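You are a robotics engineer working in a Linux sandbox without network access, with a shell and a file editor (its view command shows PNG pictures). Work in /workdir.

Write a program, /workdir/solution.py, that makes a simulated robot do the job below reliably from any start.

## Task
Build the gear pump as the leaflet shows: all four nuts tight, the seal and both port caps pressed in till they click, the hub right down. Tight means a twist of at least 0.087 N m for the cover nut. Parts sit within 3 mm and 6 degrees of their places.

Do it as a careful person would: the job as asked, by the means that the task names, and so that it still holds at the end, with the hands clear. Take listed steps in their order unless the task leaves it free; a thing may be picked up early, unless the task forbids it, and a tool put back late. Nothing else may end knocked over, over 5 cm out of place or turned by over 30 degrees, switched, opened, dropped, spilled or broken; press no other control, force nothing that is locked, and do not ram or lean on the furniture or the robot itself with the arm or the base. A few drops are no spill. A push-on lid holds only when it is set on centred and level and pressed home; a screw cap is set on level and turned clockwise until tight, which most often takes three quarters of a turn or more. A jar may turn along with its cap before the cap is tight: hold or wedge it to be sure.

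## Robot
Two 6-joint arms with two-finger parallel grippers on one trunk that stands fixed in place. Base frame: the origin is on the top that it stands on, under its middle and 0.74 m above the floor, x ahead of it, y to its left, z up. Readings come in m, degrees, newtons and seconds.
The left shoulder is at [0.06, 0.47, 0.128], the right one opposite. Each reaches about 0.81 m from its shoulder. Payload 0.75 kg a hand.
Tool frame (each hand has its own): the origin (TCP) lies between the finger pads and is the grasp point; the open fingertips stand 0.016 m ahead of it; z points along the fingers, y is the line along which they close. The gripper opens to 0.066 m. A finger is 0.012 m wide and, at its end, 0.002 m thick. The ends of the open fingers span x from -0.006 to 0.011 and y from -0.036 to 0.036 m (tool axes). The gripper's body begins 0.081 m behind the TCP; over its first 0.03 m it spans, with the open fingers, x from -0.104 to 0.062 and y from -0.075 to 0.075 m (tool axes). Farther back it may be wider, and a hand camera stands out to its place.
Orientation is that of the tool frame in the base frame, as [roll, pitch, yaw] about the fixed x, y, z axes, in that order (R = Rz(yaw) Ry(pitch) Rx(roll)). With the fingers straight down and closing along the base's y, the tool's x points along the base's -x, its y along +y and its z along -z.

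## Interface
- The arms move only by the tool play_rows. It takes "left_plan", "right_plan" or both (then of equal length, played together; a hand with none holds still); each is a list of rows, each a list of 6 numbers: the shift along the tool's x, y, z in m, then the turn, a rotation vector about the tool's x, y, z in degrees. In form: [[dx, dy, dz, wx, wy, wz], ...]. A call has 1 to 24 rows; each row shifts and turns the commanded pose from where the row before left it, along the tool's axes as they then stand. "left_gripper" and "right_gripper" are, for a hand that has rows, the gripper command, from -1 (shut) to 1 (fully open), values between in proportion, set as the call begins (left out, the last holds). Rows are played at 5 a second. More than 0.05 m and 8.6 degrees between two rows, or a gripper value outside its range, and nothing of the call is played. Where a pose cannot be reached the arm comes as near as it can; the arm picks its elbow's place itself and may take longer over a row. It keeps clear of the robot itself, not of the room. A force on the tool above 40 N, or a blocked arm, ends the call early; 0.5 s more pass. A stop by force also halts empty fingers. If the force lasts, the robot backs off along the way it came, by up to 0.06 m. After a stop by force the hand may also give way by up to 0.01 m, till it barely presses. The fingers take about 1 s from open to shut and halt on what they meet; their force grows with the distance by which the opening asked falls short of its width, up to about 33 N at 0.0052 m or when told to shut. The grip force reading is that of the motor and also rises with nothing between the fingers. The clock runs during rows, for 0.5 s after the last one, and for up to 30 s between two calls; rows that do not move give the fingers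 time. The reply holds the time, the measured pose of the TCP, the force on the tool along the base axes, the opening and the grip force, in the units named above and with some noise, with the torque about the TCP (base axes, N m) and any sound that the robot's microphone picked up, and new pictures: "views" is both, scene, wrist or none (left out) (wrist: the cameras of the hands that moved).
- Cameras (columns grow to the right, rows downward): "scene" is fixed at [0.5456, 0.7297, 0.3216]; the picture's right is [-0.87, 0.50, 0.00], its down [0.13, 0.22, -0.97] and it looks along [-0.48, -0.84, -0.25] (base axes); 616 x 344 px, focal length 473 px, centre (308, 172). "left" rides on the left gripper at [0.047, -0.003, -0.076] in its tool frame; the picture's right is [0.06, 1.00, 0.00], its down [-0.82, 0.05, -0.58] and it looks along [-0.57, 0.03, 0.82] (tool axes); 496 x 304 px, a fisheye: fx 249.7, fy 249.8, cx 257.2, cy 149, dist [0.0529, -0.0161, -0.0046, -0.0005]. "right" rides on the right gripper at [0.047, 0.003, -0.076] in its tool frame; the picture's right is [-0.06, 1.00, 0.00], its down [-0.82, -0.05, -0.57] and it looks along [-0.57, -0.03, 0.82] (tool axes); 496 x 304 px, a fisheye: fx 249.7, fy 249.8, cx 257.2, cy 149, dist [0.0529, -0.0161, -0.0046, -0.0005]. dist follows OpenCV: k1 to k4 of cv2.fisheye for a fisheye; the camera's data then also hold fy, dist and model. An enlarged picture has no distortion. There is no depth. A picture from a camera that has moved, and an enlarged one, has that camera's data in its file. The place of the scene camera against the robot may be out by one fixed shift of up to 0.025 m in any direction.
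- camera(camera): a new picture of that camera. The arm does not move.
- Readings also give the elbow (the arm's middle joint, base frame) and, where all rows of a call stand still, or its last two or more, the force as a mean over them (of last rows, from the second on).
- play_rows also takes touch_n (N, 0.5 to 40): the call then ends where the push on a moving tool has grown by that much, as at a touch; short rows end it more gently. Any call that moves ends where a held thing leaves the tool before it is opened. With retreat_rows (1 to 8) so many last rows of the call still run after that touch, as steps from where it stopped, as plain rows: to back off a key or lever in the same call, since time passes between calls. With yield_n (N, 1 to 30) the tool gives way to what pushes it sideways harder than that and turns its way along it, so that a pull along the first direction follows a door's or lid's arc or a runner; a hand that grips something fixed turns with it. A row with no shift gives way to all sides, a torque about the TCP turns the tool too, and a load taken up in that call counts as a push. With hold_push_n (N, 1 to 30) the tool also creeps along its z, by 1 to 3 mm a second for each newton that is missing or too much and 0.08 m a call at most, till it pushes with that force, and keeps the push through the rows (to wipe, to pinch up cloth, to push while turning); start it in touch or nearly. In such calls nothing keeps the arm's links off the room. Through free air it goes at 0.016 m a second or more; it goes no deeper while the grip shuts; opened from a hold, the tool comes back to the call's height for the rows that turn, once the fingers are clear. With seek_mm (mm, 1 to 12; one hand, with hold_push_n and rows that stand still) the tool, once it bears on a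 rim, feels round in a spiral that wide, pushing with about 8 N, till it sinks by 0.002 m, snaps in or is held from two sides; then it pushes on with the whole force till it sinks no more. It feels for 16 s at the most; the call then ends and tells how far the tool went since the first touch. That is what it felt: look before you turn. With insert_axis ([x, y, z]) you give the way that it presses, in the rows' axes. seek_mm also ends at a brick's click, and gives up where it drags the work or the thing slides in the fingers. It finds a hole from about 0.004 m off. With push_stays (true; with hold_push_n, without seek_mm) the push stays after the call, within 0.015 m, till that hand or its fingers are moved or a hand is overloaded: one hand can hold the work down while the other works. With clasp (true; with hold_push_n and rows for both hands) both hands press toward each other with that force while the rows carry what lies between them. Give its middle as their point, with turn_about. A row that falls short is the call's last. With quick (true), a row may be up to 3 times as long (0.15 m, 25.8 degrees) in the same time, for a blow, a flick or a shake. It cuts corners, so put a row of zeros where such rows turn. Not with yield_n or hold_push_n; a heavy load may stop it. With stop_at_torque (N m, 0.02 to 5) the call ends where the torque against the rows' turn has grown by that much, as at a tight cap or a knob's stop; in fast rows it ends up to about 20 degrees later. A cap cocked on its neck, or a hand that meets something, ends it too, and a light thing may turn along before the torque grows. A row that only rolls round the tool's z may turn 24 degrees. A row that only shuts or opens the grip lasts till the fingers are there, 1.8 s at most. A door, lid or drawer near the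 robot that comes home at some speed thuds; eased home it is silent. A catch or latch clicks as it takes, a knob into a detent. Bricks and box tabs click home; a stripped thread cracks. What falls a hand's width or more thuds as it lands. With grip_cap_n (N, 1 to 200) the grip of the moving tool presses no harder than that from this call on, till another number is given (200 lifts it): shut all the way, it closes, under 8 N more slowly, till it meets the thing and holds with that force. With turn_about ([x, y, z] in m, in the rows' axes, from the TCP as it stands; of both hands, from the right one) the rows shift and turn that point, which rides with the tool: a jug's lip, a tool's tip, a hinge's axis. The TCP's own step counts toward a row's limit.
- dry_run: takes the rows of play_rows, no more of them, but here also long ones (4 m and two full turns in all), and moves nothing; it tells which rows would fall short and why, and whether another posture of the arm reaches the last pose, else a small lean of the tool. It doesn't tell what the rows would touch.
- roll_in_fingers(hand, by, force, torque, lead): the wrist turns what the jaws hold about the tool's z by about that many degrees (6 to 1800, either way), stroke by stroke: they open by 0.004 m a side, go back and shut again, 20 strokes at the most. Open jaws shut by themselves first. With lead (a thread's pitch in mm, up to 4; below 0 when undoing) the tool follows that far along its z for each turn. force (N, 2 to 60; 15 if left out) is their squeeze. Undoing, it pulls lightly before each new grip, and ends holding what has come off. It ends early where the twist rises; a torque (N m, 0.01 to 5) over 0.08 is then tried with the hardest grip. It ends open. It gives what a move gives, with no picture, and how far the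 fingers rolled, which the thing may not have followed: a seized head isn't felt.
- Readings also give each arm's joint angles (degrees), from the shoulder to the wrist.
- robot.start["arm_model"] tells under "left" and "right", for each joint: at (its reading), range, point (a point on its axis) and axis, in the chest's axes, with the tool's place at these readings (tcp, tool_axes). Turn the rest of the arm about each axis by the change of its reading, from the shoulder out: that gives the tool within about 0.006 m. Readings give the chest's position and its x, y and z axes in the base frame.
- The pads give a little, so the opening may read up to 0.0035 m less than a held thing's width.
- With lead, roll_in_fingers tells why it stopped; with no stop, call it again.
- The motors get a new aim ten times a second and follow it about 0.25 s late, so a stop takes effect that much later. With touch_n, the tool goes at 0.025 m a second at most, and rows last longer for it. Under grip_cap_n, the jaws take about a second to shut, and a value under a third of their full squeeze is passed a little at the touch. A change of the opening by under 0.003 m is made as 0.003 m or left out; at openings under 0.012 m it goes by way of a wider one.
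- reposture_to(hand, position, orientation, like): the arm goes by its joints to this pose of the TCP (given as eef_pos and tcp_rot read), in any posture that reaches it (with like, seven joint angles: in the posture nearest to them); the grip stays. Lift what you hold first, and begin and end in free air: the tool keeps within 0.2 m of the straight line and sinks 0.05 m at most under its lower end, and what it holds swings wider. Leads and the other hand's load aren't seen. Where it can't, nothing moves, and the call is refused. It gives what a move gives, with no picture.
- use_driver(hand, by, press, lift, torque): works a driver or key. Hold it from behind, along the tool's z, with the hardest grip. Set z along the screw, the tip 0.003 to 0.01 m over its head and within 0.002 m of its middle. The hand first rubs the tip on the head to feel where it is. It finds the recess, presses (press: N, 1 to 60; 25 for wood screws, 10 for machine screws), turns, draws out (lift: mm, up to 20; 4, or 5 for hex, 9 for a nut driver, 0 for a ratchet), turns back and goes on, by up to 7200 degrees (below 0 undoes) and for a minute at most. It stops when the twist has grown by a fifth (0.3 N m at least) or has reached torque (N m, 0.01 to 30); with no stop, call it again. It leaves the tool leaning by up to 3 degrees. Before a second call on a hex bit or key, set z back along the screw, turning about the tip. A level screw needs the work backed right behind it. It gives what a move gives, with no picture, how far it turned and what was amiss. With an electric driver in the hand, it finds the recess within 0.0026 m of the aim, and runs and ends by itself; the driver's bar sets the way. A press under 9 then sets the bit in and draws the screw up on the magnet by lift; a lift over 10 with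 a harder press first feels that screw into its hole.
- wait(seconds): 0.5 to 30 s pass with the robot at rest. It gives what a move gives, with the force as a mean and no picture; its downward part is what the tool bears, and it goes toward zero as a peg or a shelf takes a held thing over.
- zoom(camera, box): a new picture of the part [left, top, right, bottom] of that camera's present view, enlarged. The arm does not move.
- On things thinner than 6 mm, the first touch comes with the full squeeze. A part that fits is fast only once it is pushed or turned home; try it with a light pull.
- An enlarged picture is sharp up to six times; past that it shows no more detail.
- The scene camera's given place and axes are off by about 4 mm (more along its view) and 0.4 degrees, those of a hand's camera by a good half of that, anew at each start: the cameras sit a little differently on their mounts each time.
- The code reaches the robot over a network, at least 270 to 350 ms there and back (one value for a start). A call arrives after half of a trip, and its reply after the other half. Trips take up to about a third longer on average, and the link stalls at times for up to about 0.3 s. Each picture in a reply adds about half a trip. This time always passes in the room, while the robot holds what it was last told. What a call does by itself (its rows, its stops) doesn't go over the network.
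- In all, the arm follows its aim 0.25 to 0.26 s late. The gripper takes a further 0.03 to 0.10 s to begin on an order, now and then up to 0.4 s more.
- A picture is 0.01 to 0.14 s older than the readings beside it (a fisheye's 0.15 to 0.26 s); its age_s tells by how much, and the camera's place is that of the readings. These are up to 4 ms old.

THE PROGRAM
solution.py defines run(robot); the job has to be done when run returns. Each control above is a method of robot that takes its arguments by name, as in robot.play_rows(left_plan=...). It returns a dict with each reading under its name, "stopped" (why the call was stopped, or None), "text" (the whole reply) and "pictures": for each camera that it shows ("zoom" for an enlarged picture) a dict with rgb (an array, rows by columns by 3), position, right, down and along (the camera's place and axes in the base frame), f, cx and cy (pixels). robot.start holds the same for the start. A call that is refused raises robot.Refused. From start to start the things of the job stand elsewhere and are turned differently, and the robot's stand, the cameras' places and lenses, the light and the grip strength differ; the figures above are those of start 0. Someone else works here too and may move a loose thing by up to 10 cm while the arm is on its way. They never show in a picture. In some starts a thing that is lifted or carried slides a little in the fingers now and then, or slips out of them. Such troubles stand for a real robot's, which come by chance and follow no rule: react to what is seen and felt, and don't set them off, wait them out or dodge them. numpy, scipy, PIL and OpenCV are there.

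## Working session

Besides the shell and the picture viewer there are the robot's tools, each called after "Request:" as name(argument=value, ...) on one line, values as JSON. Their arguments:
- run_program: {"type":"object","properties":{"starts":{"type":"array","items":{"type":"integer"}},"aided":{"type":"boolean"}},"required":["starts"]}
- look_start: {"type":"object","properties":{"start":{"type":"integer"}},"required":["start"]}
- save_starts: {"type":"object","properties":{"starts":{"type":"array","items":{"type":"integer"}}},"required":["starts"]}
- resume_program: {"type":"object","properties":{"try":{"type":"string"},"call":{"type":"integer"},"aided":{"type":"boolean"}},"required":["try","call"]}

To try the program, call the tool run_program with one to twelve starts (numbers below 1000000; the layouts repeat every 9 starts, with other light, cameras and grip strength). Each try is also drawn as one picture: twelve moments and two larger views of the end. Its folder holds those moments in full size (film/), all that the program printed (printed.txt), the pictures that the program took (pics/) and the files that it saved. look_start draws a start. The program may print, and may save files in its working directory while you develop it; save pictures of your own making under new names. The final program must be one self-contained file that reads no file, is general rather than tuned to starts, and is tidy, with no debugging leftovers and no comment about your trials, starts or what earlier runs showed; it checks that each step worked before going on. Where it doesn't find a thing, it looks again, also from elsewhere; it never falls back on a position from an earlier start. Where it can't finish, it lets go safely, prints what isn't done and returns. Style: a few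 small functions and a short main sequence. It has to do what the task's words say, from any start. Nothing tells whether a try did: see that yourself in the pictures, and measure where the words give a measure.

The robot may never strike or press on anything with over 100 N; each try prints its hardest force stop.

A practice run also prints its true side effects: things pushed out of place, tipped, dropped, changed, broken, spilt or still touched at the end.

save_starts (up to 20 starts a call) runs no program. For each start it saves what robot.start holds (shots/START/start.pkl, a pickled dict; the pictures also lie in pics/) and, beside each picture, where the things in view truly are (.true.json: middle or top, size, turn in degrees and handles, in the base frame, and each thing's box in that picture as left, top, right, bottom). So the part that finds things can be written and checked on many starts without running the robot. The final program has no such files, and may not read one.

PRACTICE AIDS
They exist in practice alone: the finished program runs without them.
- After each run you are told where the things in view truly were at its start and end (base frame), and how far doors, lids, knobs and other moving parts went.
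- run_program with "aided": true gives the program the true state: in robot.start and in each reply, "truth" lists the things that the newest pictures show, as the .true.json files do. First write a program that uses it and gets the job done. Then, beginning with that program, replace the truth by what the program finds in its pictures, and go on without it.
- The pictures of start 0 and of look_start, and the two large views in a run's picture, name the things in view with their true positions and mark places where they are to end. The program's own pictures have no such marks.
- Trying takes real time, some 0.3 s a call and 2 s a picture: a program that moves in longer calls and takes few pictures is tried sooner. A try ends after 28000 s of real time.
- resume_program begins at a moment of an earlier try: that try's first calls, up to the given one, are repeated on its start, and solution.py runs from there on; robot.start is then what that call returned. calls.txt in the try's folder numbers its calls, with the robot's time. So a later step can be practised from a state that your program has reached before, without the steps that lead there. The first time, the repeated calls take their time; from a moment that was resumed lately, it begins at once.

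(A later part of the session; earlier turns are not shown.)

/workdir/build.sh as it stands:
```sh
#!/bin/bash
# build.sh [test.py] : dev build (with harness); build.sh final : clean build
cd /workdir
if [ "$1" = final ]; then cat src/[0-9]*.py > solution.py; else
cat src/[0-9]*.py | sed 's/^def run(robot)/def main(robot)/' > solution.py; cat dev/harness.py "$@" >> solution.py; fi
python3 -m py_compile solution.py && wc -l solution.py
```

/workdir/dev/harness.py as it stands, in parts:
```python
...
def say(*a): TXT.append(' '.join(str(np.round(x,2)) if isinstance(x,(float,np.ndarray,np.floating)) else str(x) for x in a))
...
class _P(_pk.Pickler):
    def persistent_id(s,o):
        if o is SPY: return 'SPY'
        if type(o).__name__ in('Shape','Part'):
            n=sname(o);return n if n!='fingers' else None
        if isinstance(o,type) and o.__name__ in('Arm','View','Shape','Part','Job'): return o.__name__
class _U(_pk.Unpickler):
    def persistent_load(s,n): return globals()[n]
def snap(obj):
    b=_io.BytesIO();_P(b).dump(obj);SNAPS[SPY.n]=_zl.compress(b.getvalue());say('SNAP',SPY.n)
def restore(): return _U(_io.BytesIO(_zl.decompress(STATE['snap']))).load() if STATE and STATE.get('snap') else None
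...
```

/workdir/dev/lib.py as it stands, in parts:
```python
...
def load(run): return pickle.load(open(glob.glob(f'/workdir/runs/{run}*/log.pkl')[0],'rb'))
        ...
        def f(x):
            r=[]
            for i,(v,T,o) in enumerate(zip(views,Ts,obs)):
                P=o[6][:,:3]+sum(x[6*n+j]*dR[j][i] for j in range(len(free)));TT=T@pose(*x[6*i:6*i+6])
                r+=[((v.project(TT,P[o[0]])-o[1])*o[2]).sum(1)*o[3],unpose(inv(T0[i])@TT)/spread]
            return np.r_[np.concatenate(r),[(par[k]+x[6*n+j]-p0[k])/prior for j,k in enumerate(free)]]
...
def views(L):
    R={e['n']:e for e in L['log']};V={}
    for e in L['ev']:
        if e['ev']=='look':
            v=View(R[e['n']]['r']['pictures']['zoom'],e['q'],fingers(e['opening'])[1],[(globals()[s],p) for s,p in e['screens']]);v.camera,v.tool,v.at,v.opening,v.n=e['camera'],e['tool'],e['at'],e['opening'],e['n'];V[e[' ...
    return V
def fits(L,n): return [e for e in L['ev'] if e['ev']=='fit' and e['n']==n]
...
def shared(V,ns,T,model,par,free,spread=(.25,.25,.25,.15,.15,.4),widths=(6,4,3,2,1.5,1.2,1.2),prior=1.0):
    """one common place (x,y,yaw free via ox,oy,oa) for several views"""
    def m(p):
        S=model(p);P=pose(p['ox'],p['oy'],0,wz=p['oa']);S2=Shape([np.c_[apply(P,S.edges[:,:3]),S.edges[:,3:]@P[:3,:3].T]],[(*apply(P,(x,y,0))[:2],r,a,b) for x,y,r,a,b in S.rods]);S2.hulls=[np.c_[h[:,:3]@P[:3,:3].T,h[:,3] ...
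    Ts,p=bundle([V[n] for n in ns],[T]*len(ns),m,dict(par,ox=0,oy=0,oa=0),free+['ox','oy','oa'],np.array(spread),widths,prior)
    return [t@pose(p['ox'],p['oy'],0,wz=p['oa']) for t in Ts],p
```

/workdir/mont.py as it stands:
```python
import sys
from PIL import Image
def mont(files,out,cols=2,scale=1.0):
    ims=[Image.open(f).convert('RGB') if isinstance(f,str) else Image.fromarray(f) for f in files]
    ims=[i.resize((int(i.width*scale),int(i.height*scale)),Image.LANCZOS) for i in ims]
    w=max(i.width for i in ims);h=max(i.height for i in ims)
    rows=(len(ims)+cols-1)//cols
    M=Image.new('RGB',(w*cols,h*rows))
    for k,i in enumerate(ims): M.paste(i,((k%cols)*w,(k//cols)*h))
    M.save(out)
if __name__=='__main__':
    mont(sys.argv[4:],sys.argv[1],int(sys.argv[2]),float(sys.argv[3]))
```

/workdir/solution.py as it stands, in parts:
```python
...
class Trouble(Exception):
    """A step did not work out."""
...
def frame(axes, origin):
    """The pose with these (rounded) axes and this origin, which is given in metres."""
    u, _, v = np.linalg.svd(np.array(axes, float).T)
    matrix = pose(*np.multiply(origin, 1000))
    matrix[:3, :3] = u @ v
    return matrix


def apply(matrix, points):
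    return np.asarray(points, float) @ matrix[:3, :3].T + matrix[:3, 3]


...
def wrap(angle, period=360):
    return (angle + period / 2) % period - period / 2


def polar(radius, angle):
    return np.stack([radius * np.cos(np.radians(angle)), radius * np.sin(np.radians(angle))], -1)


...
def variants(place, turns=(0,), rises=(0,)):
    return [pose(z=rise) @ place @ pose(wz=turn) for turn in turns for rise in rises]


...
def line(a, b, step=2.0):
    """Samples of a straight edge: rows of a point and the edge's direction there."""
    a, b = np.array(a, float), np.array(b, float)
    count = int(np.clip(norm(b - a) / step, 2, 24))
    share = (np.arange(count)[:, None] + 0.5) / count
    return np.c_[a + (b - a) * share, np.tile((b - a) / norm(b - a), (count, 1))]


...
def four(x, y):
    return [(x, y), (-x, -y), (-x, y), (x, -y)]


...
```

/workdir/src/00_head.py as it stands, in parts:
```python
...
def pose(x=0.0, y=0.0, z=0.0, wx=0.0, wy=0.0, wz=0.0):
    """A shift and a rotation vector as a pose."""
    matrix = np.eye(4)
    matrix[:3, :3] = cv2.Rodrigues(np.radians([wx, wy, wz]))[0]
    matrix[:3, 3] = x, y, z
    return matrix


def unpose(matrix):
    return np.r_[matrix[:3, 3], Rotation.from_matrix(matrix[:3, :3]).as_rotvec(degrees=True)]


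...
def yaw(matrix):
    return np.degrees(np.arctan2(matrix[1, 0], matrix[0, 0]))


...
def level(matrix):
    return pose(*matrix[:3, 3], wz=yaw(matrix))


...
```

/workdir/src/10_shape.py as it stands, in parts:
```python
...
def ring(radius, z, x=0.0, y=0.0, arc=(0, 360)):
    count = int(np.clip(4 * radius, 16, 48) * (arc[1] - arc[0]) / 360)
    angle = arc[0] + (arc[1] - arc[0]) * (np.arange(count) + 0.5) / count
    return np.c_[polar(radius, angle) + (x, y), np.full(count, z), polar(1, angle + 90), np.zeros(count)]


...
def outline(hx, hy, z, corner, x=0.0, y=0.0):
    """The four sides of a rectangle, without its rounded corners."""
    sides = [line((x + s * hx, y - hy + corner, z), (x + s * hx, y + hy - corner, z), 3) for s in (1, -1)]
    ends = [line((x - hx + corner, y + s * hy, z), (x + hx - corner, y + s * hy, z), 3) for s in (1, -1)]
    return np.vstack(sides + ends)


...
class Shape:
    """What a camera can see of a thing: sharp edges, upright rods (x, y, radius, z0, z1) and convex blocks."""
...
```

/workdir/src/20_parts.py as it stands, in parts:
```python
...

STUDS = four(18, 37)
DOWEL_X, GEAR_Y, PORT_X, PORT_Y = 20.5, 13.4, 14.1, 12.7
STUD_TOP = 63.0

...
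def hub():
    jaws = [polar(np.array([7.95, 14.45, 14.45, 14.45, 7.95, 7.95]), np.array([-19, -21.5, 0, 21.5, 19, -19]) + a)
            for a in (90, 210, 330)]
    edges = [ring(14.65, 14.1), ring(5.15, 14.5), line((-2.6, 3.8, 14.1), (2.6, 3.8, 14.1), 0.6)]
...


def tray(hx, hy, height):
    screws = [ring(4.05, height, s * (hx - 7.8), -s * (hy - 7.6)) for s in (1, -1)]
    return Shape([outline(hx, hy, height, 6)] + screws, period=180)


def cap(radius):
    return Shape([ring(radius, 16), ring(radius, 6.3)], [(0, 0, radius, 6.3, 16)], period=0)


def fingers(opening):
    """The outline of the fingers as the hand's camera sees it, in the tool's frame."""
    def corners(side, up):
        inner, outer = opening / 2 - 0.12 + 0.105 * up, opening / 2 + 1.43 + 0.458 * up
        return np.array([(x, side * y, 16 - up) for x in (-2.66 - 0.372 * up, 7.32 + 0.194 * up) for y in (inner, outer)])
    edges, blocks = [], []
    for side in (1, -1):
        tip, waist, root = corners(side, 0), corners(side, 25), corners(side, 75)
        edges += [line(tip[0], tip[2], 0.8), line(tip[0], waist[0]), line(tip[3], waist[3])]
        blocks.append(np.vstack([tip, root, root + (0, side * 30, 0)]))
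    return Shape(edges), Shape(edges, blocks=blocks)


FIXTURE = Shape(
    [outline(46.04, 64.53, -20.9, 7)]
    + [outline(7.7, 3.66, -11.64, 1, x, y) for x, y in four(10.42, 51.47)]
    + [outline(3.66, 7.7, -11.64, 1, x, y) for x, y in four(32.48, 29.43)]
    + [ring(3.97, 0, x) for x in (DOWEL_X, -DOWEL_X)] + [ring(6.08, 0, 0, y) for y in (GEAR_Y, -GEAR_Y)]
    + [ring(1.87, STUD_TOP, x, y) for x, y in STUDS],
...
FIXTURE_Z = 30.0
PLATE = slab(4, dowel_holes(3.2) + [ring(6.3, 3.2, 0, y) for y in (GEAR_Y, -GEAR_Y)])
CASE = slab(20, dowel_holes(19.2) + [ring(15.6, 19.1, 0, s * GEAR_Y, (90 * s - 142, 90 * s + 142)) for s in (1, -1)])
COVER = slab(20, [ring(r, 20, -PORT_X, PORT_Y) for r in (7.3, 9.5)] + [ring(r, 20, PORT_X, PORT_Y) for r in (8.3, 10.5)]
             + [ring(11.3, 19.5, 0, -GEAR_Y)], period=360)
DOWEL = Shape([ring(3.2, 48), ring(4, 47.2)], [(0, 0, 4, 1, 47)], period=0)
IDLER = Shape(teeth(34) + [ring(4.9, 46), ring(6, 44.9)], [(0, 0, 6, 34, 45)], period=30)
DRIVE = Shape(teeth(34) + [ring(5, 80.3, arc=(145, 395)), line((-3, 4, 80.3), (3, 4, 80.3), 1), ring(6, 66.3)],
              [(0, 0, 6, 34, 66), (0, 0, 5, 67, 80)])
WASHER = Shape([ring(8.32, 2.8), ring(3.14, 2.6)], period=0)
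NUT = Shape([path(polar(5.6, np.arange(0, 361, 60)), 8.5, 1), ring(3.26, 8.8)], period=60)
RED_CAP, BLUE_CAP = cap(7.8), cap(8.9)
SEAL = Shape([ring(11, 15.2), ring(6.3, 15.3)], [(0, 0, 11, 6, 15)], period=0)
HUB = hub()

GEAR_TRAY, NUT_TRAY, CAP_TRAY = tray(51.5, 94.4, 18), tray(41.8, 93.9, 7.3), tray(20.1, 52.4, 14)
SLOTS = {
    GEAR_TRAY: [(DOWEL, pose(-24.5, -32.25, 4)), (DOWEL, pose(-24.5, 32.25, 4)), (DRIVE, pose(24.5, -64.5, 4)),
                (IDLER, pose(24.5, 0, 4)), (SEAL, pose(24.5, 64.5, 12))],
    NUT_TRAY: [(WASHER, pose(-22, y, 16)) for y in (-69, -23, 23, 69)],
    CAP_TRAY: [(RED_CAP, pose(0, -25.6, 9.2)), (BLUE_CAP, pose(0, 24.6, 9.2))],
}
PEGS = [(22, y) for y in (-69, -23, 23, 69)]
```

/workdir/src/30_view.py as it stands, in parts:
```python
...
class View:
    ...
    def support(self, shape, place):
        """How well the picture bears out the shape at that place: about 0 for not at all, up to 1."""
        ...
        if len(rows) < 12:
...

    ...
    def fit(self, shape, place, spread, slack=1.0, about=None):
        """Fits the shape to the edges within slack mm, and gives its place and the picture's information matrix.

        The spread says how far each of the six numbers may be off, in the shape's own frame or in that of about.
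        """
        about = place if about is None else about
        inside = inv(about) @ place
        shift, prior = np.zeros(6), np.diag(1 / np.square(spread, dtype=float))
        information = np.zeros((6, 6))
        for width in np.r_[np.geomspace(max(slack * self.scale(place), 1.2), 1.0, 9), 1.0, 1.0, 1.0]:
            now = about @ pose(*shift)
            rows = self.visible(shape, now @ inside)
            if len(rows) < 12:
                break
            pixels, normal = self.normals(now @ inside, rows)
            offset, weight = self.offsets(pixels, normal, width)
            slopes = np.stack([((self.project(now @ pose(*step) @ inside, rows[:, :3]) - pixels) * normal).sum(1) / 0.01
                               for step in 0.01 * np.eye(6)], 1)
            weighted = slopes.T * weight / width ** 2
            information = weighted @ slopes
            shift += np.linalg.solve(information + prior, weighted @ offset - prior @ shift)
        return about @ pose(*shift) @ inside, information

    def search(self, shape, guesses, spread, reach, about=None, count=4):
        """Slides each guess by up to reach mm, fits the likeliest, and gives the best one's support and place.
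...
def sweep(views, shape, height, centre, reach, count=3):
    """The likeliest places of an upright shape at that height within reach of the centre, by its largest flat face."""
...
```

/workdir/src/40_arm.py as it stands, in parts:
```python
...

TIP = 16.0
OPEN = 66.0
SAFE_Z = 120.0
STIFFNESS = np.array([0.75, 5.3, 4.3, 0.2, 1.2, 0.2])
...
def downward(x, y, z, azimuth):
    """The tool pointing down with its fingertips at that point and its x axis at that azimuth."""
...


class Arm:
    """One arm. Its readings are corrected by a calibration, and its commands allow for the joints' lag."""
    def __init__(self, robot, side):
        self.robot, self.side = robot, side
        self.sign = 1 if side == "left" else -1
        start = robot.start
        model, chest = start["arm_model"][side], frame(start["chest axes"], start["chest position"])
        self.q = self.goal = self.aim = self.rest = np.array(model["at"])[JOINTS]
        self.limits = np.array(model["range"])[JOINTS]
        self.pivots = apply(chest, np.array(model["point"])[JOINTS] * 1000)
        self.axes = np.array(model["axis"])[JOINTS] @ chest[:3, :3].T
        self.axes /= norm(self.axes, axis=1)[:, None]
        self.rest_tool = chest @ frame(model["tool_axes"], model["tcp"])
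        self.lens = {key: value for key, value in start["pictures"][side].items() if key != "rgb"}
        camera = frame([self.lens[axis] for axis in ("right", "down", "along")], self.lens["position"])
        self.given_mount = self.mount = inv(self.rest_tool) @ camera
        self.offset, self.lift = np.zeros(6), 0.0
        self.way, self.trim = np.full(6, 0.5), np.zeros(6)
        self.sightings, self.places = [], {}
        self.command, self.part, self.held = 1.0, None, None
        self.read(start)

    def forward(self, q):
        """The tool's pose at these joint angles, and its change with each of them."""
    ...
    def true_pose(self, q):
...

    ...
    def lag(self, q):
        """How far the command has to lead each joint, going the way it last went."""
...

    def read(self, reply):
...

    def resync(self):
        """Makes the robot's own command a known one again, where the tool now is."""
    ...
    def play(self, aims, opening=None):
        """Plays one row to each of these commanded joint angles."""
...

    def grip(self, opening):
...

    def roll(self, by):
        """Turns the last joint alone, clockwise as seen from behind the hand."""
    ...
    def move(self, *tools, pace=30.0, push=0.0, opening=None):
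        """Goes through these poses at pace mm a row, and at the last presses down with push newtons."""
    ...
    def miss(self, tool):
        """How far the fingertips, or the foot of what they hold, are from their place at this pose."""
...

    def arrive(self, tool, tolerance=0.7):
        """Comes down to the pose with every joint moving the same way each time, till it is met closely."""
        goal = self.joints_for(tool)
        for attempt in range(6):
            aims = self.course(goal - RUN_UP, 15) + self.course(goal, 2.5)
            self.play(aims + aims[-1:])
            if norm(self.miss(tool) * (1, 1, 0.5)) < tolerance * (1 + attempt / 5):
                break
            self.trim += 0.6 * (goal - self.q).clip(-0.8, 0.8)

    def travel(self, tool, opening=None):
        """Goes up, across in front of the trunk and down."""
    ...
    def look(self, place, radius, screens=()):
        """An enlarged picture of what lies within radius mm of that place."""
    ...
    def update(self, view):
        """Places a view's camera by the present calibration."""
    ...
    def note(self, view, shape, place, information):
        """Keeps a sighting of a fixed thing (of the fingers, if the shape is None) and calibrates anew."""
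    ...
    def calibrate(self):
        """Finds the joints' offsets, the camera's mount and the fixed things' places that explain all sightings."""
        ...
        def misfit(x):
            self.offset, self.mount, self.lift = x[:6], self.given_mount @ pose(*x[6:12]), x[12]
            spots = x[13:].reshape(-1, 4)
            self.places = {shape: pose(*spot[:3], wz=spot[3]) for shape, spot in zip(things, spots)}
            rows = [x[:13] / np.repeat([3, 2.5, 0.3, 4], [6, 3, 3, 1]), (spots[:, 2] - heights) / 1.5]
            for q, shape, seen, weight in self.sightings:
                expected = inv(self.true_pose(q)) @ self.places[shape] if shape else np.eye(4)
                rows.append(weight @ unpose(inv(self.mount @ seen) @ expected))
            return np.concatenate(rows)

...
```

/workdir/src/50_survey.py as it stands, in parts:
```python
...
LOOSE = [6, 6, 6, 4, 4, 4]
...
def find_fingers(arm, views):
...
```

```bash
cd /workdir && sed -i 's/(-2.66 - 0.372 \* up, 7.32 + 0.194 \* up)/(-1.46 - 0.372 * up, 8.52 + 0.194 * up)/' src/20_parts.py && cat > dev/a1.py <<'EOF'
from lib import *
def cal(run,side='right'):
    L=load(run);V=views(L)
    class Rb: start=L['start']
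    arm=Arm(Rb,side);mine=[e['n'] for e in L['ev'] if e['ev']=='look' and e['side']==side]
    arm.opening=V[mine[0]].opening;find_fingers(arm,[V[n] for n in mine[:3]]);used=[]
    for e in L['ev']:
        if e['ev']=='fit' and e['n'] in mine[:7] and e['shape'] in('FIXTURE','GEAR_TRAY') and abs(yaw(e['place']))<30 and e['n'] not in used:
            v=V[e['n']];v.camera,v.tool=e['camera'],e['tool'];S=globals()[e['shape']]
            if v.support(S,e['place'])>.45: used.append(e['n']);arm.note(v,S,*v.fit(S,e['place'],LOOSE))
    arm.calibrate();print(run,arm.offset,round(arm.lift,1),[unpose(p) for p in arm.places.values()]);print(arm.misfit[13:][len(arm.places):].reshape(-1,6)[3:])
    G={}
    for n in mine:
        old=V[n].camera;arm.update(V[n]);f=fits(L,n)
        if f: G[n]=(f[-1]['shape'],V[n].camera@inv(old)@f[-1]['place'])
    return L,V,arm,G
if __name__=='__main__':
  for run in('020_start4','020_start5'):
    L,V,arm,G=cal(run)
    def sel(s): ns=[n for n in G if G[n][0]==s];return ns,level(G[ns[-2]][1])
    ns,T=sel('CAP_TRAY');T[2,3]=0
    def m(p): return Shape([outline(p['hx'],p['hy'],p['h'],6)]+[ring(p['r'],p['h']+p['sh'],s*p['sx'],-s*p['sy']) for s in(1,-1)])
    Ts,p=shared(V,ns,T,m,dict(hx=20.1,hy=52.4,h=14,r=4.05,sh=0,sx=12.3,sy=44.8),['hx','hy','h','r','sh','sx','sy'],prior=3.);C=Ts[2]
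    for s,r in(('RED_CAP',7.8),('BLUE_CAP',8.9)):
        ns,T=sel(s);T[2,3]=10
        Ts,p=shared(V,ns,T,lambda p:Shape([ring(p['r'],p['h']),ring(p['r'],p['b'])],[(0,0,p['r'],p['b'],p['h'])]),dict(r=r,h=15.5,b=6),['r','h','b'],widths=(14,10,8,6,5,4,4),prior=3.);print('   in tray',unpose(inv(C)@Ts[1]))
    ns,T=sel('SEAL');T[2,3]=12
    Ts,p=shared(V,ns,T,lambda p:Shape([ring(p['r'],p['h']),ring(p['r2'],p['h2'])],[(0,0,p['r'],8,p['h'])]),dict(r=11,h=16.5,r2=6.3,h2=16.5),['r','h','r2','h2'],prior=3.);print('   in tray',unpose(inv(arm.places[GEAR_TRAY])@Ts[1]))
    ns,T=sel('DOWEL');T[2,3]=4
    Ts,p=shared(V,ns,T,lambda p:Shape([ring(p['r'],p['h']),ring(p['r2'],p['h']-.8)],[(0,0,p['r2'],14,47)]),dict(r=3.2,h=48,r2=4),['r','h','r2'],prior=3.);print('   in tray',unpose(inv(arm.places[GEAR_TRAY])@Ts[1]))
EOF
cd dev && python3 a1.py
```

```text
020_start4 [ 0.   -0.5   0.77 -3.34  0.52 -1.87] 3.0 [array([121.59,   8.16,  30.99,   0.  ,   0.  ,  -1.56]), array([  47.99, -216.04,   -1.49,    0.  ,    0.  ,   -1.53])]
[[ 0.09  0.34 -1.65 -0.79  0.4  -0.49]
 [ 0.39 -0.36  0.95 -0.89  0.11  0.02]
 [ 0.63 -1.35 -0.34  0.62 -0.29  0.78]
 [-1.23  1.59 -0.2   0.4   0.28 -0.45]
 [ 0.   -0.    0.17  0.56  0.51  0.14]]
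{'hx': 20.11, 'hy': 52.23, 'h': 18.23, 'r': 4.13, 'sh': 0.86, 'sx': 12.04, 'sy': 44.14, 'ox': 0.03, 'oy': -0.55, 'oa': 0.05} support [0.99, 0.98, 0.99, 0.98]
{'r': 7.82, 'h': 19.49, 'b': 9.32, 'ox': 0.21, 'oy': -0.21, 'oa': 0.0} support [0.7, 0.63, 0.67]
   in tray [  0.35 -25.78   9.9   -0.02   0.    -0.03]
{'r': 8.8, 'h': 19.56, 'b': 9.39, 'ox': 0.03, 'oy': 0.05, 'oa': -0.0} support [0.69, 0.62, 0.6]
   in tray [ 0.33 24.72  9.85 -0.01  0.02 -0.01]
{'r': 11.03, 'h': 16.69, 'r2': 6.33, 'h2': 17.03, 'ox': -0.05, 'oy': 0.1, 'oa': 0.0} support [0.96, 0.97, 0.97]
   in tray [23.53 63.   13.66  0.03 -0.02 -0.09]
{'r': 2.8, 'h': 48.45, 'r2': 3.99, 'ox': -0.08, 'oy': -0.27, 'oa': 0.0} support [0.8, 0.88, 0.84]
   in tray [-24.7   30.75   5.45   0.01  -0.04   0.01]
020_start5 [ 0.    0.29  0.07  1.11 -0.31 -0.84] 1.7 [array([112.14,  17.25,  29.13,   0.  ,   0.  ,   0.73]), array([  43.45, -208.67,    0.61,    0.  ,    0.  ,    0.82])]
[[ 0.19  1.62 -4.64 -0.05  0.21  0.66]
 [-1.4  -0.25  0.64  0.25 -0.5   0.52]
 [ 0.62  0.32  1.27 -0.6  -0.59 -0.81]
 [ 0.15 -0.41 -0.64 -0.13 -0.91 -0.05]
 [ 0.19 -0.48 -0.65 -0.28 -0.43 -0.09]
 [ 0.    0.   -0.08  0.91 -0.06  0.1 ]]
{'hx': 20.14, 'hy': 52.32, 'h': 14.15, 'r': 4.11, 'sh': 1.08, 'sx': 12.03, 'sy': 44.08, 'ox': -0.11, 'oy': -0.45, 'oa': 0.05} support [0.99, 0.99, 0.99, 0.99]
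{'r': 7.82, 'h': 15.34, 'b': 5.21, 'ox': 0.09, 'oy': -0.29, 'oa': -0.0} support [0.69, 0.68, 0.7]
   in tray [ -0.5  -24.85  10.01   0.01   0.    -0.07]
{'r': 8.82, 'h': 15.05, 'b': 4.95, 'ox': 0.17, 'oy': 0.11, 'oa': -0.0} support [0.7, 0.68, 0.66]
   in tray [-0.38 24.88 10.01  0.01 -0.   -0.05]
{'r': 11.06, 'h': 15.64, 'r2': 6.34, 'h2': 16.02, 'ox': 0.05, 'oy': 0.19, 'oa': 0.0} support [0.96, 0.98, 0.98]
   in tray [24.43 64.09 11.44  0.   -0.   -0.1 ]
{'r': 3.93, 'h': 47.99, 'r2': 4.0, 'ox': -0.08, 'oy': -0.44, 'oa': -0.01} support [0.92, 0.9, 0.88]
   in tray [-24.81  32.82   3.48  -0.03   0.08  -0.02]
```

```bash
cd /workdir && python3 - <<'EOF'
p='src/20_parts.py';s=open(p).read()
s=s.replace("ring(4.05, height, s * (hx - 7.8), -s * (hy - 7.6))","ring(4.12, height + 1, s * (hx - 8.1), -s * (hy - 8.2))")
s=s.replace("Shape([ring(radius, 16), ring(radius, 6.3)], [(0, 0, radius, 6.3, 16)], period=0)","Shape([ring(radius, 15.2), ring(radius, 5.1)], [(0, 0, radius, 5.1, 15.2)], period=0)")
s=s.replace("cap(7.8), cap(8.9)","cap(7.82), cap(8.81)").replace("tray(20.1, 52.4, 14)","tray(20.12, 52.3, 14)")
s=s.replace("Shape([ring(11, 15.2), ring(6.3, 15.3)], [(0, 0, 11, 6, 15)], period=0)","Shape([ring(11.04, 15.2), ring(6.33, 15.55)], [(0, 0, 11.04, 6, 15)], period=0)")
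s=s.replace("pose(0, -25.6, 9.2)","pose(0, -25, 10)").replace("pose(0, 24.6, 9.2)","pose(0, 25, 10)")
open(p,'w').write(s)
p='src/40_arm.py';s=open(p).read()
s=s.replace("(spots[:, 2] - heights) / 1.5","(spots[:, 2] - heights) / 0.5")
open(p,'w').write(s)
EOF
cat > dev/a2.py <<'EOF'
from lib import *
for run in('020_start4','020_start5','012'):
    L=load(run);V=views(L);side='right'
    class Rb: start=L['start']
    arm=Arm(Rb,side);mine=[e['n'] for e in L['ev'] if e['ev']=='look' and e['side']==side]
    arm.opening=V[mine[0]].opening;find_fingers(arm,[V[n] for n in mine[:3]]);used=[];G={}
    for e in L['ev']:
        if e['ev']=='fit' and e['n'] in mine[:8] and e['shape'] in('FIXTURE','GEAR_TRAY','CAP_TRAY') and abs(yaw(e['place']))<30 and e['n'] not in used:
            v=V[e['n']];v.camera,v.tool=e['camera'],e['tool'];S=globals()[e['shape']]
            if v.support(S,e['place'])>.45: used.append(e['n']);arm.note(v,S,*v.fit(S,e['place'],LOOSE))
    arm.calibrate();print(run,used,arm.offset,round(arm.lift,1),[unpose(p)[[0,1,2,5]] for p in arm.places.values()]);print(arm.misfit[13:][len(arm.places):].reshape(-1,6)[3:])
    for n in mine[7:16] if run=='012' else mine[8:]:
        e=fits(L,n)
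        if not e: continue
        e=e[0];v=V[n];v.camera=e['camera'];old=v.camera;arm.update(v);S=globals()[e['shape']];P=level(v.camera@inv(old)@e['place']);P,_=v.fit(S,P,[3,3,3,.1,.1,3],1.5)
        ref=min([arm.places[t]@s for t in SLOTS if t in arm.places for sh,s in SLOTS[t]]+list(arm.places.values()),key=lambda r:norm(r[:3,3]-P[:3,3]))
        print('  ',n,e['shape'],unpose(inv(ref)@P)[:3],round(v.support(S,P),2),end=';' if n%3 else '\n')
    print()
EOF
cd dev && python3 a2.py
```

```text
020_start4 [5, 9, 12, 14, 17, 21] [ 0.   -0.03 -0.46 -3.38  1.34 -1.98] -1.0 [array([122.08,  10.7 ,  29.57,  -1.45]), array([  47.96, -213.57,   -0.58,   -1.44]), array([251.52,   8.65,   1.88,  -1.38])]
[[ 0.15 -0.2  -3.99 -0.49  0.48 -0.17]
 [ 0.68 -0.33  1.23 -0.46  0.41 -0.05]
 [ 0.27 -0.77  0.13  1.06 -0.13  0.7 ]
 [-1.21  1.46  0.1   0.81  0.5  -0.53]
 [ 0.   -0.    0.6   0.7   0.36  0.11]
 [ 0.    0.   -1.33  0.21 -0.24  0.03]]
   24 RED_CAP [ 0.7  -0.38  0.69] 0.7
   26 RED_CAP [ 0.78 -0.98  2.45] 0.71;   28 RED_CAP [ 1.38 -0.47  2.43] 0.7;   32 BLUE_CAP [ 0.68 -0.34 -0.07] 0.65;   34 BLUE_CAP [ 0.43 -0.55  0.34] 0.63;   36 BLUE_CAP [ 1.04 -0.54  2.18] 0.65
   40 SEAL [-0.59  0.47  0.64] 0.96;   42 SEAL [-0.6   0.39  0.98] 0.97
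   44 SEAL [-0.75  0.38  0.66] 0.97;   48 DOWEL [-0.24  0.44 -0.92] 0.63
   51 DOWEL [-0.52  0.48 -0.77] 0.58
   53 DOWEL [-0.98  0.4  -0.89] 0.58;   57 CAP_TRAY [ 0.21 -0.3   0.4 ] 0.98
   59 CAP_TRAY [ 0.19 -0.23  0.67] 0.99;   61 CAP_TRAY [ 0.38 -0.43  0.23] 0.98;
020_start5 [5, 7, 9, 12, 14, 17, 21] [ 0.    0.22  0.15  1.12 -0.33 -0.83] 1.6 [array([112.06,  16.98,  29.17,   0.71]), array([  43.46, -209.12,    0.28,    0.77]), array([242.2 ,  17.29,   0.37,   0.7 ])]
[[ 0.2   2.22 -4.23 -0.09  0.2   0.66]
 [-1.34 -0.37  0.77  0.21 -0.52  0.5 ]
 [ 0.56  0.36  1.41 -0.63 -0.62 -0.8 ]
 [ 0.17 -0.52 -0.54 -0.22 -0.94 -0.04]
 [ 0.17 -0.48 -0.5  -0.34 -0.46 -0.08]
 [ 0.    0.   -0.31  0.76 -0.26  0.07]
 [-0.    0.   -0.43  0.8   0.34  0.19]]
   24 RED_CAP [-0.73 -0.13  0.16] 0.73
   26 RED_CAP [-0.41 -0.37  1.04] 0.72;   28 RED_CAP [ 0.41 -0.12  1.96] 0.75;   32 BLUE_CAP [-0.18 -0.16 -0.75] 0.68;   34 BLUE_CAP [-0.37 -0.23 -0.29] 0.63;   36 BLUE_CAP [ 0.76 -0.13  1.99] 0.68
   40 SEAL [-0.17 -0.38 -0.01] 0.96;   42 SEAL [-0.19 -0.34  0.27] 0.98
   44 SEAL [-0.04 -0.09  0.37] 0.98;   48 DOWEL [ 0.    0.43 -0.88] 0.72
   50 DOWEL [-0.33  0.78 -0.55] 0.54;   52 DOWEL [-0.54  0.53 -0.82] 0.58;   56 CAP_TRAY [ 0.04  0.15 -0.11] 0.99;   58 CAP_TRAY [ 0.11 -0.   -0.08] 0.99;   60 CAP_TRAY [-0.17  0.16 -0.21] 0.99

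012 [5, 7, 9, 11, 13, 15] [ 0.   -0.26 -0.87  4.23  1.33  0.58] 0.3 [array([101.85,  19.99,  30.04,   0.96]), array([  37.86, -208.87,   -0.05,    0.92])]
[[-0.36  0.78 -5.54 -0.16  1.56 -0.25]
 [ 4.12 -0.65 -1.88 -0.88  0.59 -1.01]
 [-0.91 -0.4   0.61 -0.22  0.73  0.02]
 [ 0.24 -0.74  0.06 -0.14  0.79  0.1 ]
 [-0.91  1.33  0.94  0.49  0.58  0.86]
 [ 0.   -0.    0.06  2.21  1.08  0.33]]
   17 DOWEL [-1.51  2.88  0.02] 0.63;   22 DOWEL [-0.93  3.28 -0.41] 0.57;   24 DOWEL [-0.82  2.95 -0.4 ] 0.54
   26 DOWEL [-1.78  3.01 24.02] 0.52;   29 DOWEL [22.01 -0.13 17.  ] 0.51;   30 FIXTURE [0.46 0.24 0.44] 0.84
   43 DOWEL [ 20.78   1.15 -16.46] 0.51;   45 DOWEL [-1.65  2.28 -0.4 ] 0.6
```

```bash
cd /workdir && python3 - <<'EOF'
p='src/40_arm.py';s=open(p).read()
s=s.replace("(spots[:, 2] - heights) / 0.5","(spots[:, 2] - heights) / 1.2")
s=s.replace('''        self.sign = 1 if side == "left" else -1
''','''        self.sign = 1 if side == "left" else -1
        self.facing = 90 * self.sign
''')
open(p,'w').write(s)
p='src/30_view.py';s=open(p).read()
s=s.replace("weighted = slopes.T * weight / width ** 2","weighted = slopes.T * weight / (width ** 2 + 3)")
open(p,'w').write(s)
p='src/20_parts.py';s=open(p).read()
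a=s.index('def fingers(');b=s.index('    edges, blocks = [], []')
s=s[:a]+'''def finger(opening, side, up):
    """The corners of one finger's cross-section that far up from its tip, in the tool's frame."""
    inner, outer = opening / 2 - 0.12 + 0.105 * up, opening / 2 + 1.43 + 0.458 * up
    return np.array([(x, side * y, TIP - up) for x in (-1.46 - 0.372 * up, 8.52 + 0.194 * up) for y in (inner, outer)])


def fingers(opening):
    """The fingers as the hand's camera sees them: their bare outline, and as something that blocks the view."""
'''+s[b:]
s=s.replace("tip, waist, root = corners(side, 0), corners(side, 25), corners(side, 75)","tip, waist, root = (finger(opening, side, up) for up in (0, 25, 75))")
s=s.replace("STUDS = four(18, 37)\n","TIP, OPEN = 16.0, 66.0\nSTUDS = four(18, 37)\n")
open(p,'w').write(s)
p='src/40_arm.py';s=open(p).read()
s=s.replace("TIP = 16.0\nOPEN = 66.0\n","")
open(p,'w').write(s)
EOF
cat > src/50_survey.py <<'EOF'
# ---------------------------------------------------------------- finding the fixed things

LOOSE = [6, 6, 6, 4, 4, 4]
BENCH = [(140, 280), (140, 120), (140, -20), (280, 230), (280, 70), (20, 200), (230, -80)]
TRAYS = {"left": [NUT_TRAY], "right": [GEAR_TRAY, CAP_TRAY]}


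def look_down(arm, x, y, radius=230):
    """A picture of the bench round that spot, from high up."""
    arm.travel(downward(np.clip(x, 140, 320), np.clip(y + 50 * arm.sign, -330, 330), 220, arm.facing), opening=OPEN)
    return arm.look(pose(x, y), radius)


def find_fingers(arm, views):
    for view in views:
        shape, bare = fingers(arm.opening)[0], view.hand
        arm.update(view).hand = shape
        place, information = view.fit(shape, view.tool, [4, 4, 4, 0.2, 0.2, 0.2], 4)
        if view.support(shape, place) > 0.75:
            arm.note(view, None, place, information)
        view.hand = bare
    return any(shape is None for _, shape, _, _ in arm.sightings)


def find_fixture(arm, views):
    """Finds the fixture with the arm still uncalibrated, and calibrates on it from close by."""
    fits = []
    for view in views:
        for _, guess in sweep([arm.update(view)], FIXTURE, FIXTURE_Z, view.tool[:2, 3], 200, 2):
            guesses = variants(guess, range(-6, 7, 2), (-8, 0, 8))
            fits.append((*view.search(FIXTURE, guesses, [9, 9, 12, 5, 5, 5], 15), view))
    support, place, view = max(fits, key=first)
    if support < 0.5:
        return False
    arm.note(view, FIXTURE, *view.fit(FIXTURE, place @ pose(wz=wrap(yaw(place), 180) - yaw(place)), LOOSE))
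    arm.travel(downward(*arm.places[FIXTURE][:2, 3], SAFE_Z, arm.facing - 40) @ pose(x=25))
    for turn, height in (-40, 82), (40, 78), (0, 78), (0, 40):
        arm.arrive(arm.places[FIXTURE] @ downward(0, 0, height, arm.facing + turn) @ pose(x=20), 3)
        view = arm.look(arm.places[FIXTURE], 90)
        support, place = view.search(FIXTURE, variants(arm.places[FIXTURE], range(-4, 5, 2), (-4, 0, 4)), LOOSE, 10)
        if support < 0.5:
            return False
        arm.note(view, FIXTURE, *view.fit(FIXTURE, place, LOOSE))
    return True


def find_tray(arm, shape, views):
    """Looks from close by where the tray seems to be, and keeps its place if it is there with its contents."""
    for _, guess in sweep([arm.update(view) for view in views], shape, 0, (130, 170 * arm.sign), 230, 3):
        x, y = guess[:2, 3]
        tool = downward(x, y + arm.sign * (shape.radius - 35), SAFE_Z + 0.3 * shape.radius, arm.facing)
        arm.travel(pose(z=8) @ tool)
        arm.arrive(tool, 3)
        view = arm.look(guess, shape.radius + 25)
        support, place = view.search(shape, variants(guess, np.arange(-4.5, 5, 1.5), (-4, 0, 4)), LOOSE, 10, count=8)
        contents, place = max(((np.mean([view.support(thing, way @ slot) for thing, slot in SLOTS[shape]]), way)
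                               for way in variants(place, (0, 180))), key=first)
        if support > 0.5 and contents > 0.2:
            arm.note(view, shape, *view.fit(shape, place, LOOSE))
            return True
    return False


def survey(arm):
    """Calibrates the arm, and finds the fixture and the trays that it serves."""
    arm.resync()
    views, wanted = [], TRAYS[arm.side]
    for spots in BENCH[:3], BENCH[3:]:
        views += [look_down(arm, x, arm.sign * y) for x, y in spots]
        if find_fingers(arm, views[-len(spots):]) and find_fixture(arm, views):
            wanted = [shape for shape in wanted if not find_tray(arm, shape, views)]
            if not wanted:
                return
    raise Trouble(f"the {arm.side} camera found no fixture or no tray")
EOF
cat > src/60_job.py <<'EOF'
# ---------------------------------------------------------------- the steps

ROUND = range(0, 360, 15)


@dataclass(eq=False)
class Part:
    """A kind of part, with its width between the fingers and the height of their tips above its foot."""
    name: str
    shape: Shape
    width: float
    tips: float
    grips: tuple = ROUND    # the directions that the tool's x may take in the part's frame
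    rests: tuple = (0,)     # the heights at which it may be found standing
    pad: float = 3.0        # where along the tool's x it is held


@dataclass(eq=False)
class Step:
    """Where a part's foot belongs in the fixture, and at what heights it first meets something and is let go."""
    side: str
    part: Part
    seat: tuple
    mouth: float
    stop: float
    finish: object = None


def grasp(part, place, turn):
    return place @ downward(0, 0, part.tips, turn) @ pose(x=-part.pad)


def look_at(arm, shape, place, margin=12, screens=()):
    return arm.look(place @ pose(z=shape.top / 2), max(shape.radius, shape.top / 2) + margin, screens)


def recognise(view, part, guess, reach):
    """The part's place if the picture shows it, and none of its look-alikes, within reach of the guess."""
    shape, large = part.shape, part.width > 50
    turns = range(0, 360, 5) if shape is HUB else (0,) if not shape.period else np.arange(-6, 7, 1.5 if large else 3)
    rises = (-3, 0, 3) if large else (0,)
    support, place = view.search(shape, variants(guess, turns, rises), [3, 3, 3 if large else 0.4, 0.2, 0.2, 8], reach)
    if shape is HUB:
        place = max(variants(place, (0, 120, 240)), key=lambda way: view.support(HUB_FLAT, way))
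    rivals = [view.support(rival, way) for rival in (PLATE, CASE, COVER) if large and rival is not shape
              for way in variants(place, (0, 180), [shape.top - rival.top])]
    return place if support > max([0.4] + rivals) else None


def leads(job, arm, part):
    """Places where the part may be. It looks round only as far as it has to."""
    for tray_shape, slot in job.slots.get(part.shape, [])[:1]:
        job.slots[part.shape].pop(0)
        yield arm.places[tray_shape] @ slot
    spots = [(x, arm.sign * y, 230) for x, y in BENCH]
    if part.shape is NUT:
        spots = [(*apply(arm.places[NUT_TRAY], (x, y, 0))[:2], 75) for x in (10, 110, -90) for y in (-47, 47, -140, 140)]
    for x, y, radius in spots:
        view = look_down(arm, x, y, radius)
        found = [lead for height in part.rests for lead in sweep([view], part.shape, height, (x, y), radius, 3)]
        for _, guess in sorted(found, key=first, reverse=True)[:4]:
            if norm(guess[:2, 3] - arm.places[FIXTURE][:2, 3]) > 60:
                place = recognise(view, part, guess, 5)
                if place is not None:
                    yield place


def obstacles(arm, view, place):
    """What stands near a small part on the nut tray, as upright rods: x, y, radius and top."""
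    if NUT_TRAY not in arm.places:
        return []
    tray_place = arm.places[NUT_TRAY]
    rods = [(*apply(tray_place, (s * x, y, top)), radius) for x, y in PEGS for s in (1, -1)
            for radius, top in ((4.6, 16), (2.7, 23))]
    for score, other in sweep([view], NUT, tray_place[2, 3] + 8, place[:2, 3], 22, 4):
        if score > 0.35:
            rods.append((*apply(other, (0, 0, 9)), 6))
    return [(x, y, radius, top) for x, y, top, radius in rods if norm((x, y) - place[:2, 3]) > 5]


def clearance(tool, opening, rods):
    corners = np.array([finger(opening, side, up) for side in (1, -1) for up in range(0, 18, 2)])
    points = apply(tool, np.vstack(np.vstack(np.linspace(corners[:, :2], corners[:, 2:], 7))))
    return min([9.0] + [np.min(norm(points[points[:, 2] < top + 1, :2] - (x, y), axis=1) - radius, initial=9)
                        for x, y, radius, top in rods])


def squared(held, part):
    """The part's place in the fingers once they have centred it and lie flat on it."""
    upright = pose(wx=180) @ held
    turn = yaw(upright) if part.grips is ROUND else min((-g for g in part.grips), key=lambda g: abs(wrap(g - yaw(upright))))
    lean = np.degrees(np.arctan2(upright[0, 2], upright[2, 2]))
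    return pose(wx=180) @ pose(upright[0, 3], 0, upright[2, 3], wy=lean) @ pose(wz=turn)


def pick(arm, part, guess, seat):
    """Takes the part if it is near the guess, in a grip that suits the seat."""
    shape, opening = part.shape, min(part.width + (7 if part.shape is NUT else 12), OPEN)
    above = pose(z=shape.top - part.tips + 3)
    arm.travel(downward(*guess[:2, 3], guess[2, 3] + shape.top + 25, arm.facing), opening=OPEN)
    view = look_at(arm, shape, guess, 24)
    place = recognise(view, part, guess, 10)
    if place is None:
        return False
    rods = obstacles(arm, view, place) if part.width < 20 else []
    turn = min(part.grips, key=lambda turn: abs(wrap(yaw(place) + turn - arm.facing))
               + abs(wrap(yaw(seat) + turn - arm.facing, shape.period or 1))
               + 80 * max(2.5 - clearance(grasp(part, place, turn), opening, rods), 0))
    arm.move(pose(z=14) @ above @ grasp(part, place, turn), opening=opening)
    arm.arrive(above @ grasp(part, place, turn), 1.0)
    view = look_at(arm, shape, place)
    support, place = view.search(shape, [place], [2, 2, 0.4, 0.2, 0.2, 3], 3)
    if support < 0.35:
        return False
    tool = grasp(part, place, turn)
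    arm.move(tool, pace=3)
    if arm.miss(tool)[2] < 2.5:
        arm.grip(0)
        if -3.5 < arm.opening - part.width < 1.5:
            arm.part, arm.held = part, squared(inv(arm.tool) @ place, part)
            arm.move(pose(z=25) @ tool, pace=4)
            return True
        arm.grip(opening)
    arm.move(above @ tool, pace=5)
    return False


def look_in_hand(arm):
    """Corrects the held part's place in the fingers by a picture."""
    shape, expected = arm.part.shape, arm.tool @ arm.held
    view = look_at(arm, shape, expected, 16)
    pads = view.tool @ pose(arm.part.pad, 0, TIP - 4, wx=90)
    place = view.fit(shape, expected, [1, 0.4, 0.3, 0.3, 2, 0.7], about=pads)[0]
    leans = [pads @ pose(wz=lean) @ inv(pads) @ expected for lean in range(-20, 21, 4)]
    support, slid = view.search(shape, leans, [3, 3, 0.3, 0.3, 2, 5], 10, about=pads)
    arm.held = inv(view.tool) @ (slid if support > view.support(shape, place) + 0.15 else place)


def lower(arm, seat, height, stop):
    """Takes the held part down its seat's axis. Tells whether it got to the stop."""
    pace = 1.5
    while height > stop:
        height = max(height - 5.5 * pace, stop)
        arm.move(arm.placing(seat, height), pace=pace)
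        if arm.miss(arm.placing(seat, height))[2] > 2:
            return False
        pace = 2.2
    return True


HOPS = [(0, 0), *polar(1.2, np.array([0, 120, 240, 60, 180, 300])), *polar(2.3, np.arange(30, 360, 60))]


def insert(arm, step, seat):
    """Feels the held part onto its seat, beside the first aim if need be. Gives the aim that took it."""
    mouth, stop = step.mouth - step.seat[2], step.stop - step.seat[2]
    arm.travel(arm.placing(seat, max(mouth + 15, STUD_TOP + 5 - step.seat[2] - step.part.tips)))
    for hop in HOPS:
        look_in_hand(arm)
        aim = pose(*hop) @ seat
        arm.arrive(arm.placing(aim, mouth + 2))
        if lower(arm, aim, mouth + 2, stop) and (not step.finish or step.finish(arm, aim)):
            return aim
        arm.move(arm.placing(aim, mouth + 6), pace=4)
    raise Trouble(f"the {step.part.name} does not go in")


def let_go(arm):
    width, arm.part = arm.part.width, None
    arm.grip(min(width + 8, OPEN))
    arm.move(pose(z=max(SAFE_Z - 5 + TIP - arm.tool[2, 3], 20)) @ arm.forward(arm.goal + arm.offset)[0], pace=8)


def settle(arm, seat):
    """Sets the part down with a light push."""
    arm.move(arm.placing(seat), push=6)
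    arm.move(arm.placing(seat, arm.height_over(seat)))
    return True


def press(arm, seat):
    """Pushes the part home, as hard as it takes."""
    for force in 6, 12, 18, 24, 30, 30:
        arm.move(arm.placing(seat, arm.height_over(seat) - 0.5), push=force)
        say("   press", force, arm.height_over(seat))
    arm.move(arm.placing(seat, arm.height_over(seat)))
    return arm.height_over(seat) < 3


def screw(arm, seat):
    """Runs the nut down its stud with the fingers, half a turn at a time, till it is tight."""
    arm.move(arm.placing(seat, 6), pace=1, push=3)
    arm.roll(wrap(yaw(arm.tool) - 60))
    arm.part, part = None, arm.part
    arm.grip(18)
    arm.move(pose(z=3) @ downward(*seat[:3, 3], 60), pace=2)
    arm.way = np.full(6, 0.5)
    arm.play([arm.goal + arm.lag(arm.goal)])
    turned, idle, twist = 0, [0.07], 0
    while turned < 3600:
        arm.roll(-180)
        arm.grip(0)
        width, end = arm.opening, turned + 180
        while turned < end:
            by = min(end - turned, 180 if turned < 1440 else 30 if twist < 0.04 else 8)
            arm.roll(by)
            turned += by
            reading = arm.reply[f"{arm.side}_wrist_torque"][2]
            twist = reading - np.median(idle)
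            say("   nut", turned, reading, arm.opening, apply(inv(seat) @ arm.tool, (0, 0, TIP)))
            if twist > 0.15 or twist > 0.07 and arm.opening > width + 0.35:
                arm.roll(-3)
                arm.part = part
                return True
            if twist < 0.04:
                idle.append(reading)
        arm.grip(18)
    raise Trouble("the nut does not come tight")


DOWELS = Part("dowel", DOWEL, 8, 32)
PLATES = Part("wear plate", PLATE, 56, -1, (90, 270), (16, 0))
GEAR_CASE = Part("gear case", CASE, 56, 4, (90, 270))
DRIVE_GEAR = Part("drive gear", DRIVE, 12, 48)
IDLER_GEAR = Part("idler gear", IDLER, 12, 36)
FRONT_COVER = Part("front cover", COVER, 56, 4, (90, 270))
WASHERS = Part("washer", WASHER, 16.7, -1)
NUTS = Part("nut", NUT, 10, 1.5, range(30, 360, 60), (8, 16, 0), 0)

STEPS = [
    *(Step("right", DOWELS, (x, 0, -14), 0, -13, settle) for x in (DOWEL_X, -DOWEL_X)),
    Step("right", PLATES, (0, 0, 0), STUD_TOP, 2),
    Step("right", GEAR_CASE, (0, 0, 4), STUD_TOP, 4, settle),
    Step("right", DRIVE_GEAR, (0, 0.3 - GEAR_Y, -9), 11, -8, settle),
    Step("right", IDLER_GEAR, (0, GEAR_Y - 0.4, -9), 11, -5),
    Step("right", PLATES, (0, 0, 24), SHAFT_TOP, 26),
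    Step("left", FRONT_COVER, (0, 0, 28), SHAFT_TOP, 28, settle),
    *(Step("left", WASHERS, (x, y, 48), STUD_TOP, 51) for x, y in STUDS),
    *(Step("left", NUTS, (x, y, 51), STUD_TOP, 58, screw) for x, y in STUDS),
    Step("right", Part("red cap", RED_CAP, 15.6, 8), (-PORT_X, PORT_Y, 43), 48, 47.5, press),
    Step("right", Part("blue cap", BLUE_CAP, 17.6, 8), (PORT_X, PORT_Y, 43), 48, 47.5, press),
    Step("right", Part("seal", SEAL, 22, 10), (0, -GEAR_Y, 40), SHAFT_TOP, 47.5, press),
    Step("left", Part("hub", HUB, 29.3, 4), (0, -GEAR_Y, 57.3), SHAFT_TOP, 67, press),
]


# ---------------------------------------------------------------- the job

class Job:
    """The arms, what is still in the trays, and what has been fitted (in the fixture's frame)."""

    def __init__(self, robot):
        self.arms = {side: Arm(robot, side) for side in ("left", "right")}
        self.busy, self.fitted, self.slots = None, {}, {}
        for tray_shape, slots in SLOTS.items():
            for shape, slot in slots:
                self.slots.setdefault(shape, []).append((tray_shape, slot))

    def use(self, side):
        """Parks the other arm and gives this one; with no side, parks both."""
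        if self.busy and self.busy.side != side:
            self.busy.travel(downward(300, 430 * self.busy.sign, 200, self.busy.facing), opening=OPEN)
        self.busy = self.arms.get(side)
        return self.busy

    def screens(self, arm):
        base = arm.places[FIXTURE]
        return [(FIXTURE, base)] + [(step.part.shape, base @ place) for step, place in self.fitted.items()]

    def seat(self, arm, step):
        """The step's seat as this arm finds it. The idler and the hub are turned to suit the drive gear."""
        drive = sum(yaw(place) for done, place in self.fitted.items() if done.part is DRIVE_GEAR)
        return arm.places[FIXTURE] @ pose(*step.seat, wz={IDLER: 15 - drive, HUB: drive}.get(step.part.shape, 0))


def check(job, arm, step, seat):
    """Looks at the seat, and gives the part's place if it is seen on the seat's axis."""
    shape = step.part.shape
    arm.move(downward(*seat[:2, 3], SAFE_Z - 5, arm.facing) @ pose(x=10), opening=OPEN)
    view = look_at(arm, shape, seat, 20, job.screens(arm))
    guesses = variants(seat, range(-6, 7, 3) if shape.period else (0,), np.arange(0, step.mouth - step.seat[2] + 1, 2))
    support, place = view.search(shape, guesses, [0.5, 0.5, 2, 0.3, 0.3, 4], 0.8)
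    say("CHECK", step.part.name, support, unpose(inv(seat) @ place))
    return place


def install(job, step):
    arm, part = job.use(step.side), step.part
    seat = job.seat(arm, step)
    if not any(pick(arm, part, guess, seat) for guess in leads(job, arm, part)):
        raise Trouble(f"no {part.name} could be found and taken")
    swing = wrap(arm.facing + (15 if part is NUTS else 0) - yaw(arm.placing(seat)))
    seat = seat @ pose(wz=swing - wrap(swing, part.shape.period or 1))
    insert(arm, step, seat)
    let_go(arm)
    job.fitted[step] = inv(arm.places[FIXTURE]) @ pose(*seat[:3, 3], wz=yaw(check(job, arm, step, seat)))


def run(robot):
    job = Job(robot)
    for side in job.arms:
        survey(job.use(side))
    for step in STEPS:
        install(job, step)
    job.use(None)
EOF
python3 - <<'EOF'
p='/workdir/src/40_arm.py';s=open(p).read()
s=s.replace('''    def arrive(self''','''    def placing(self, seat, height=0.0):
        """The tool's pose that puts the held part that high above the seat."""
        return seat @ pose(z=height) @ inv(self.held)

    def height_over(self, seat):
        return (inv(seat) @ self.tool @ self.held)[2, 3]

    def arrive(self''')
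open(p,'w').write(s)
p='/workdir/src/20_parts.py';s=open(p).read()
s=s.replace("STUD_TOP = 63.0","STUD_TOP, SHAFT_TOP = 63.0, 72.0")
s=s.replace("HUB = hub()","HUB, HUB_FLAT = hub(), Shape([line((-2.6, 3.8, 14.1), (2.6, 3.8, 14.1), 0.3)])")
open(p,'w').write(s)
p='/workdir/src/60_job.py';s=open(p).read()
s=s.replace("@ arm.forward(arm.goal + arm.offset)[0], pace=8)","@ arm.true_pose(arm.goal), pace=8)")
open(p,'w').write(s)
p='/workdir/dev/harness.py';s=open(p).read()
s=s.replace("""        if type(o).__name__ in('Shape','Part'):""","""        if type(o).__name__=='Step': return ('STEP',STEPS.index(o))
        if type(o).__name__=='Part': return ('PART',[x.part for x in STEPS].index(o))
        if type(o).__name__=='Shape':""")
s=s.replace("def persistent_load(s,n): return globals()[n]","def persistent_load(s,n): return globals()[n] if isinstance(n,str) else STEPS[n[1]] if n[0]=='STEP' else STEPS[n[1]].part")
open(p,'w').write(s)
EOF
cat > dev/j.py <<'EOF'
_i0=install
def install(job,step):
    snap(job);say('STEP',STEPS.index(step),step.part.name,'t',SPY.clock);_i0(job,step)
_m0=main
def main(robot):
    job=restore()
    if job is None: return _m0(robot)
    for a in job.arms.values(): a.read(robot.start)
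    for step in STEPS:
        if step not in job.fitted: install(job,step)
    job.use(None)
EOF
./build.sh dev/j.py; grep -n "def sweep" -A3 solution.py | head -5
```

```text
1071 solution.py
342:def sweep(views, shape, height, centre, reach, count=3):
343-    """The likeliest places of an upright shape at that height within reach of the centre, by its largest flat face."""
344-    cell = np.clip(shape.radius / 20, 0.35, 2.0)
345-    levels = shape.edges[:, 2]
```

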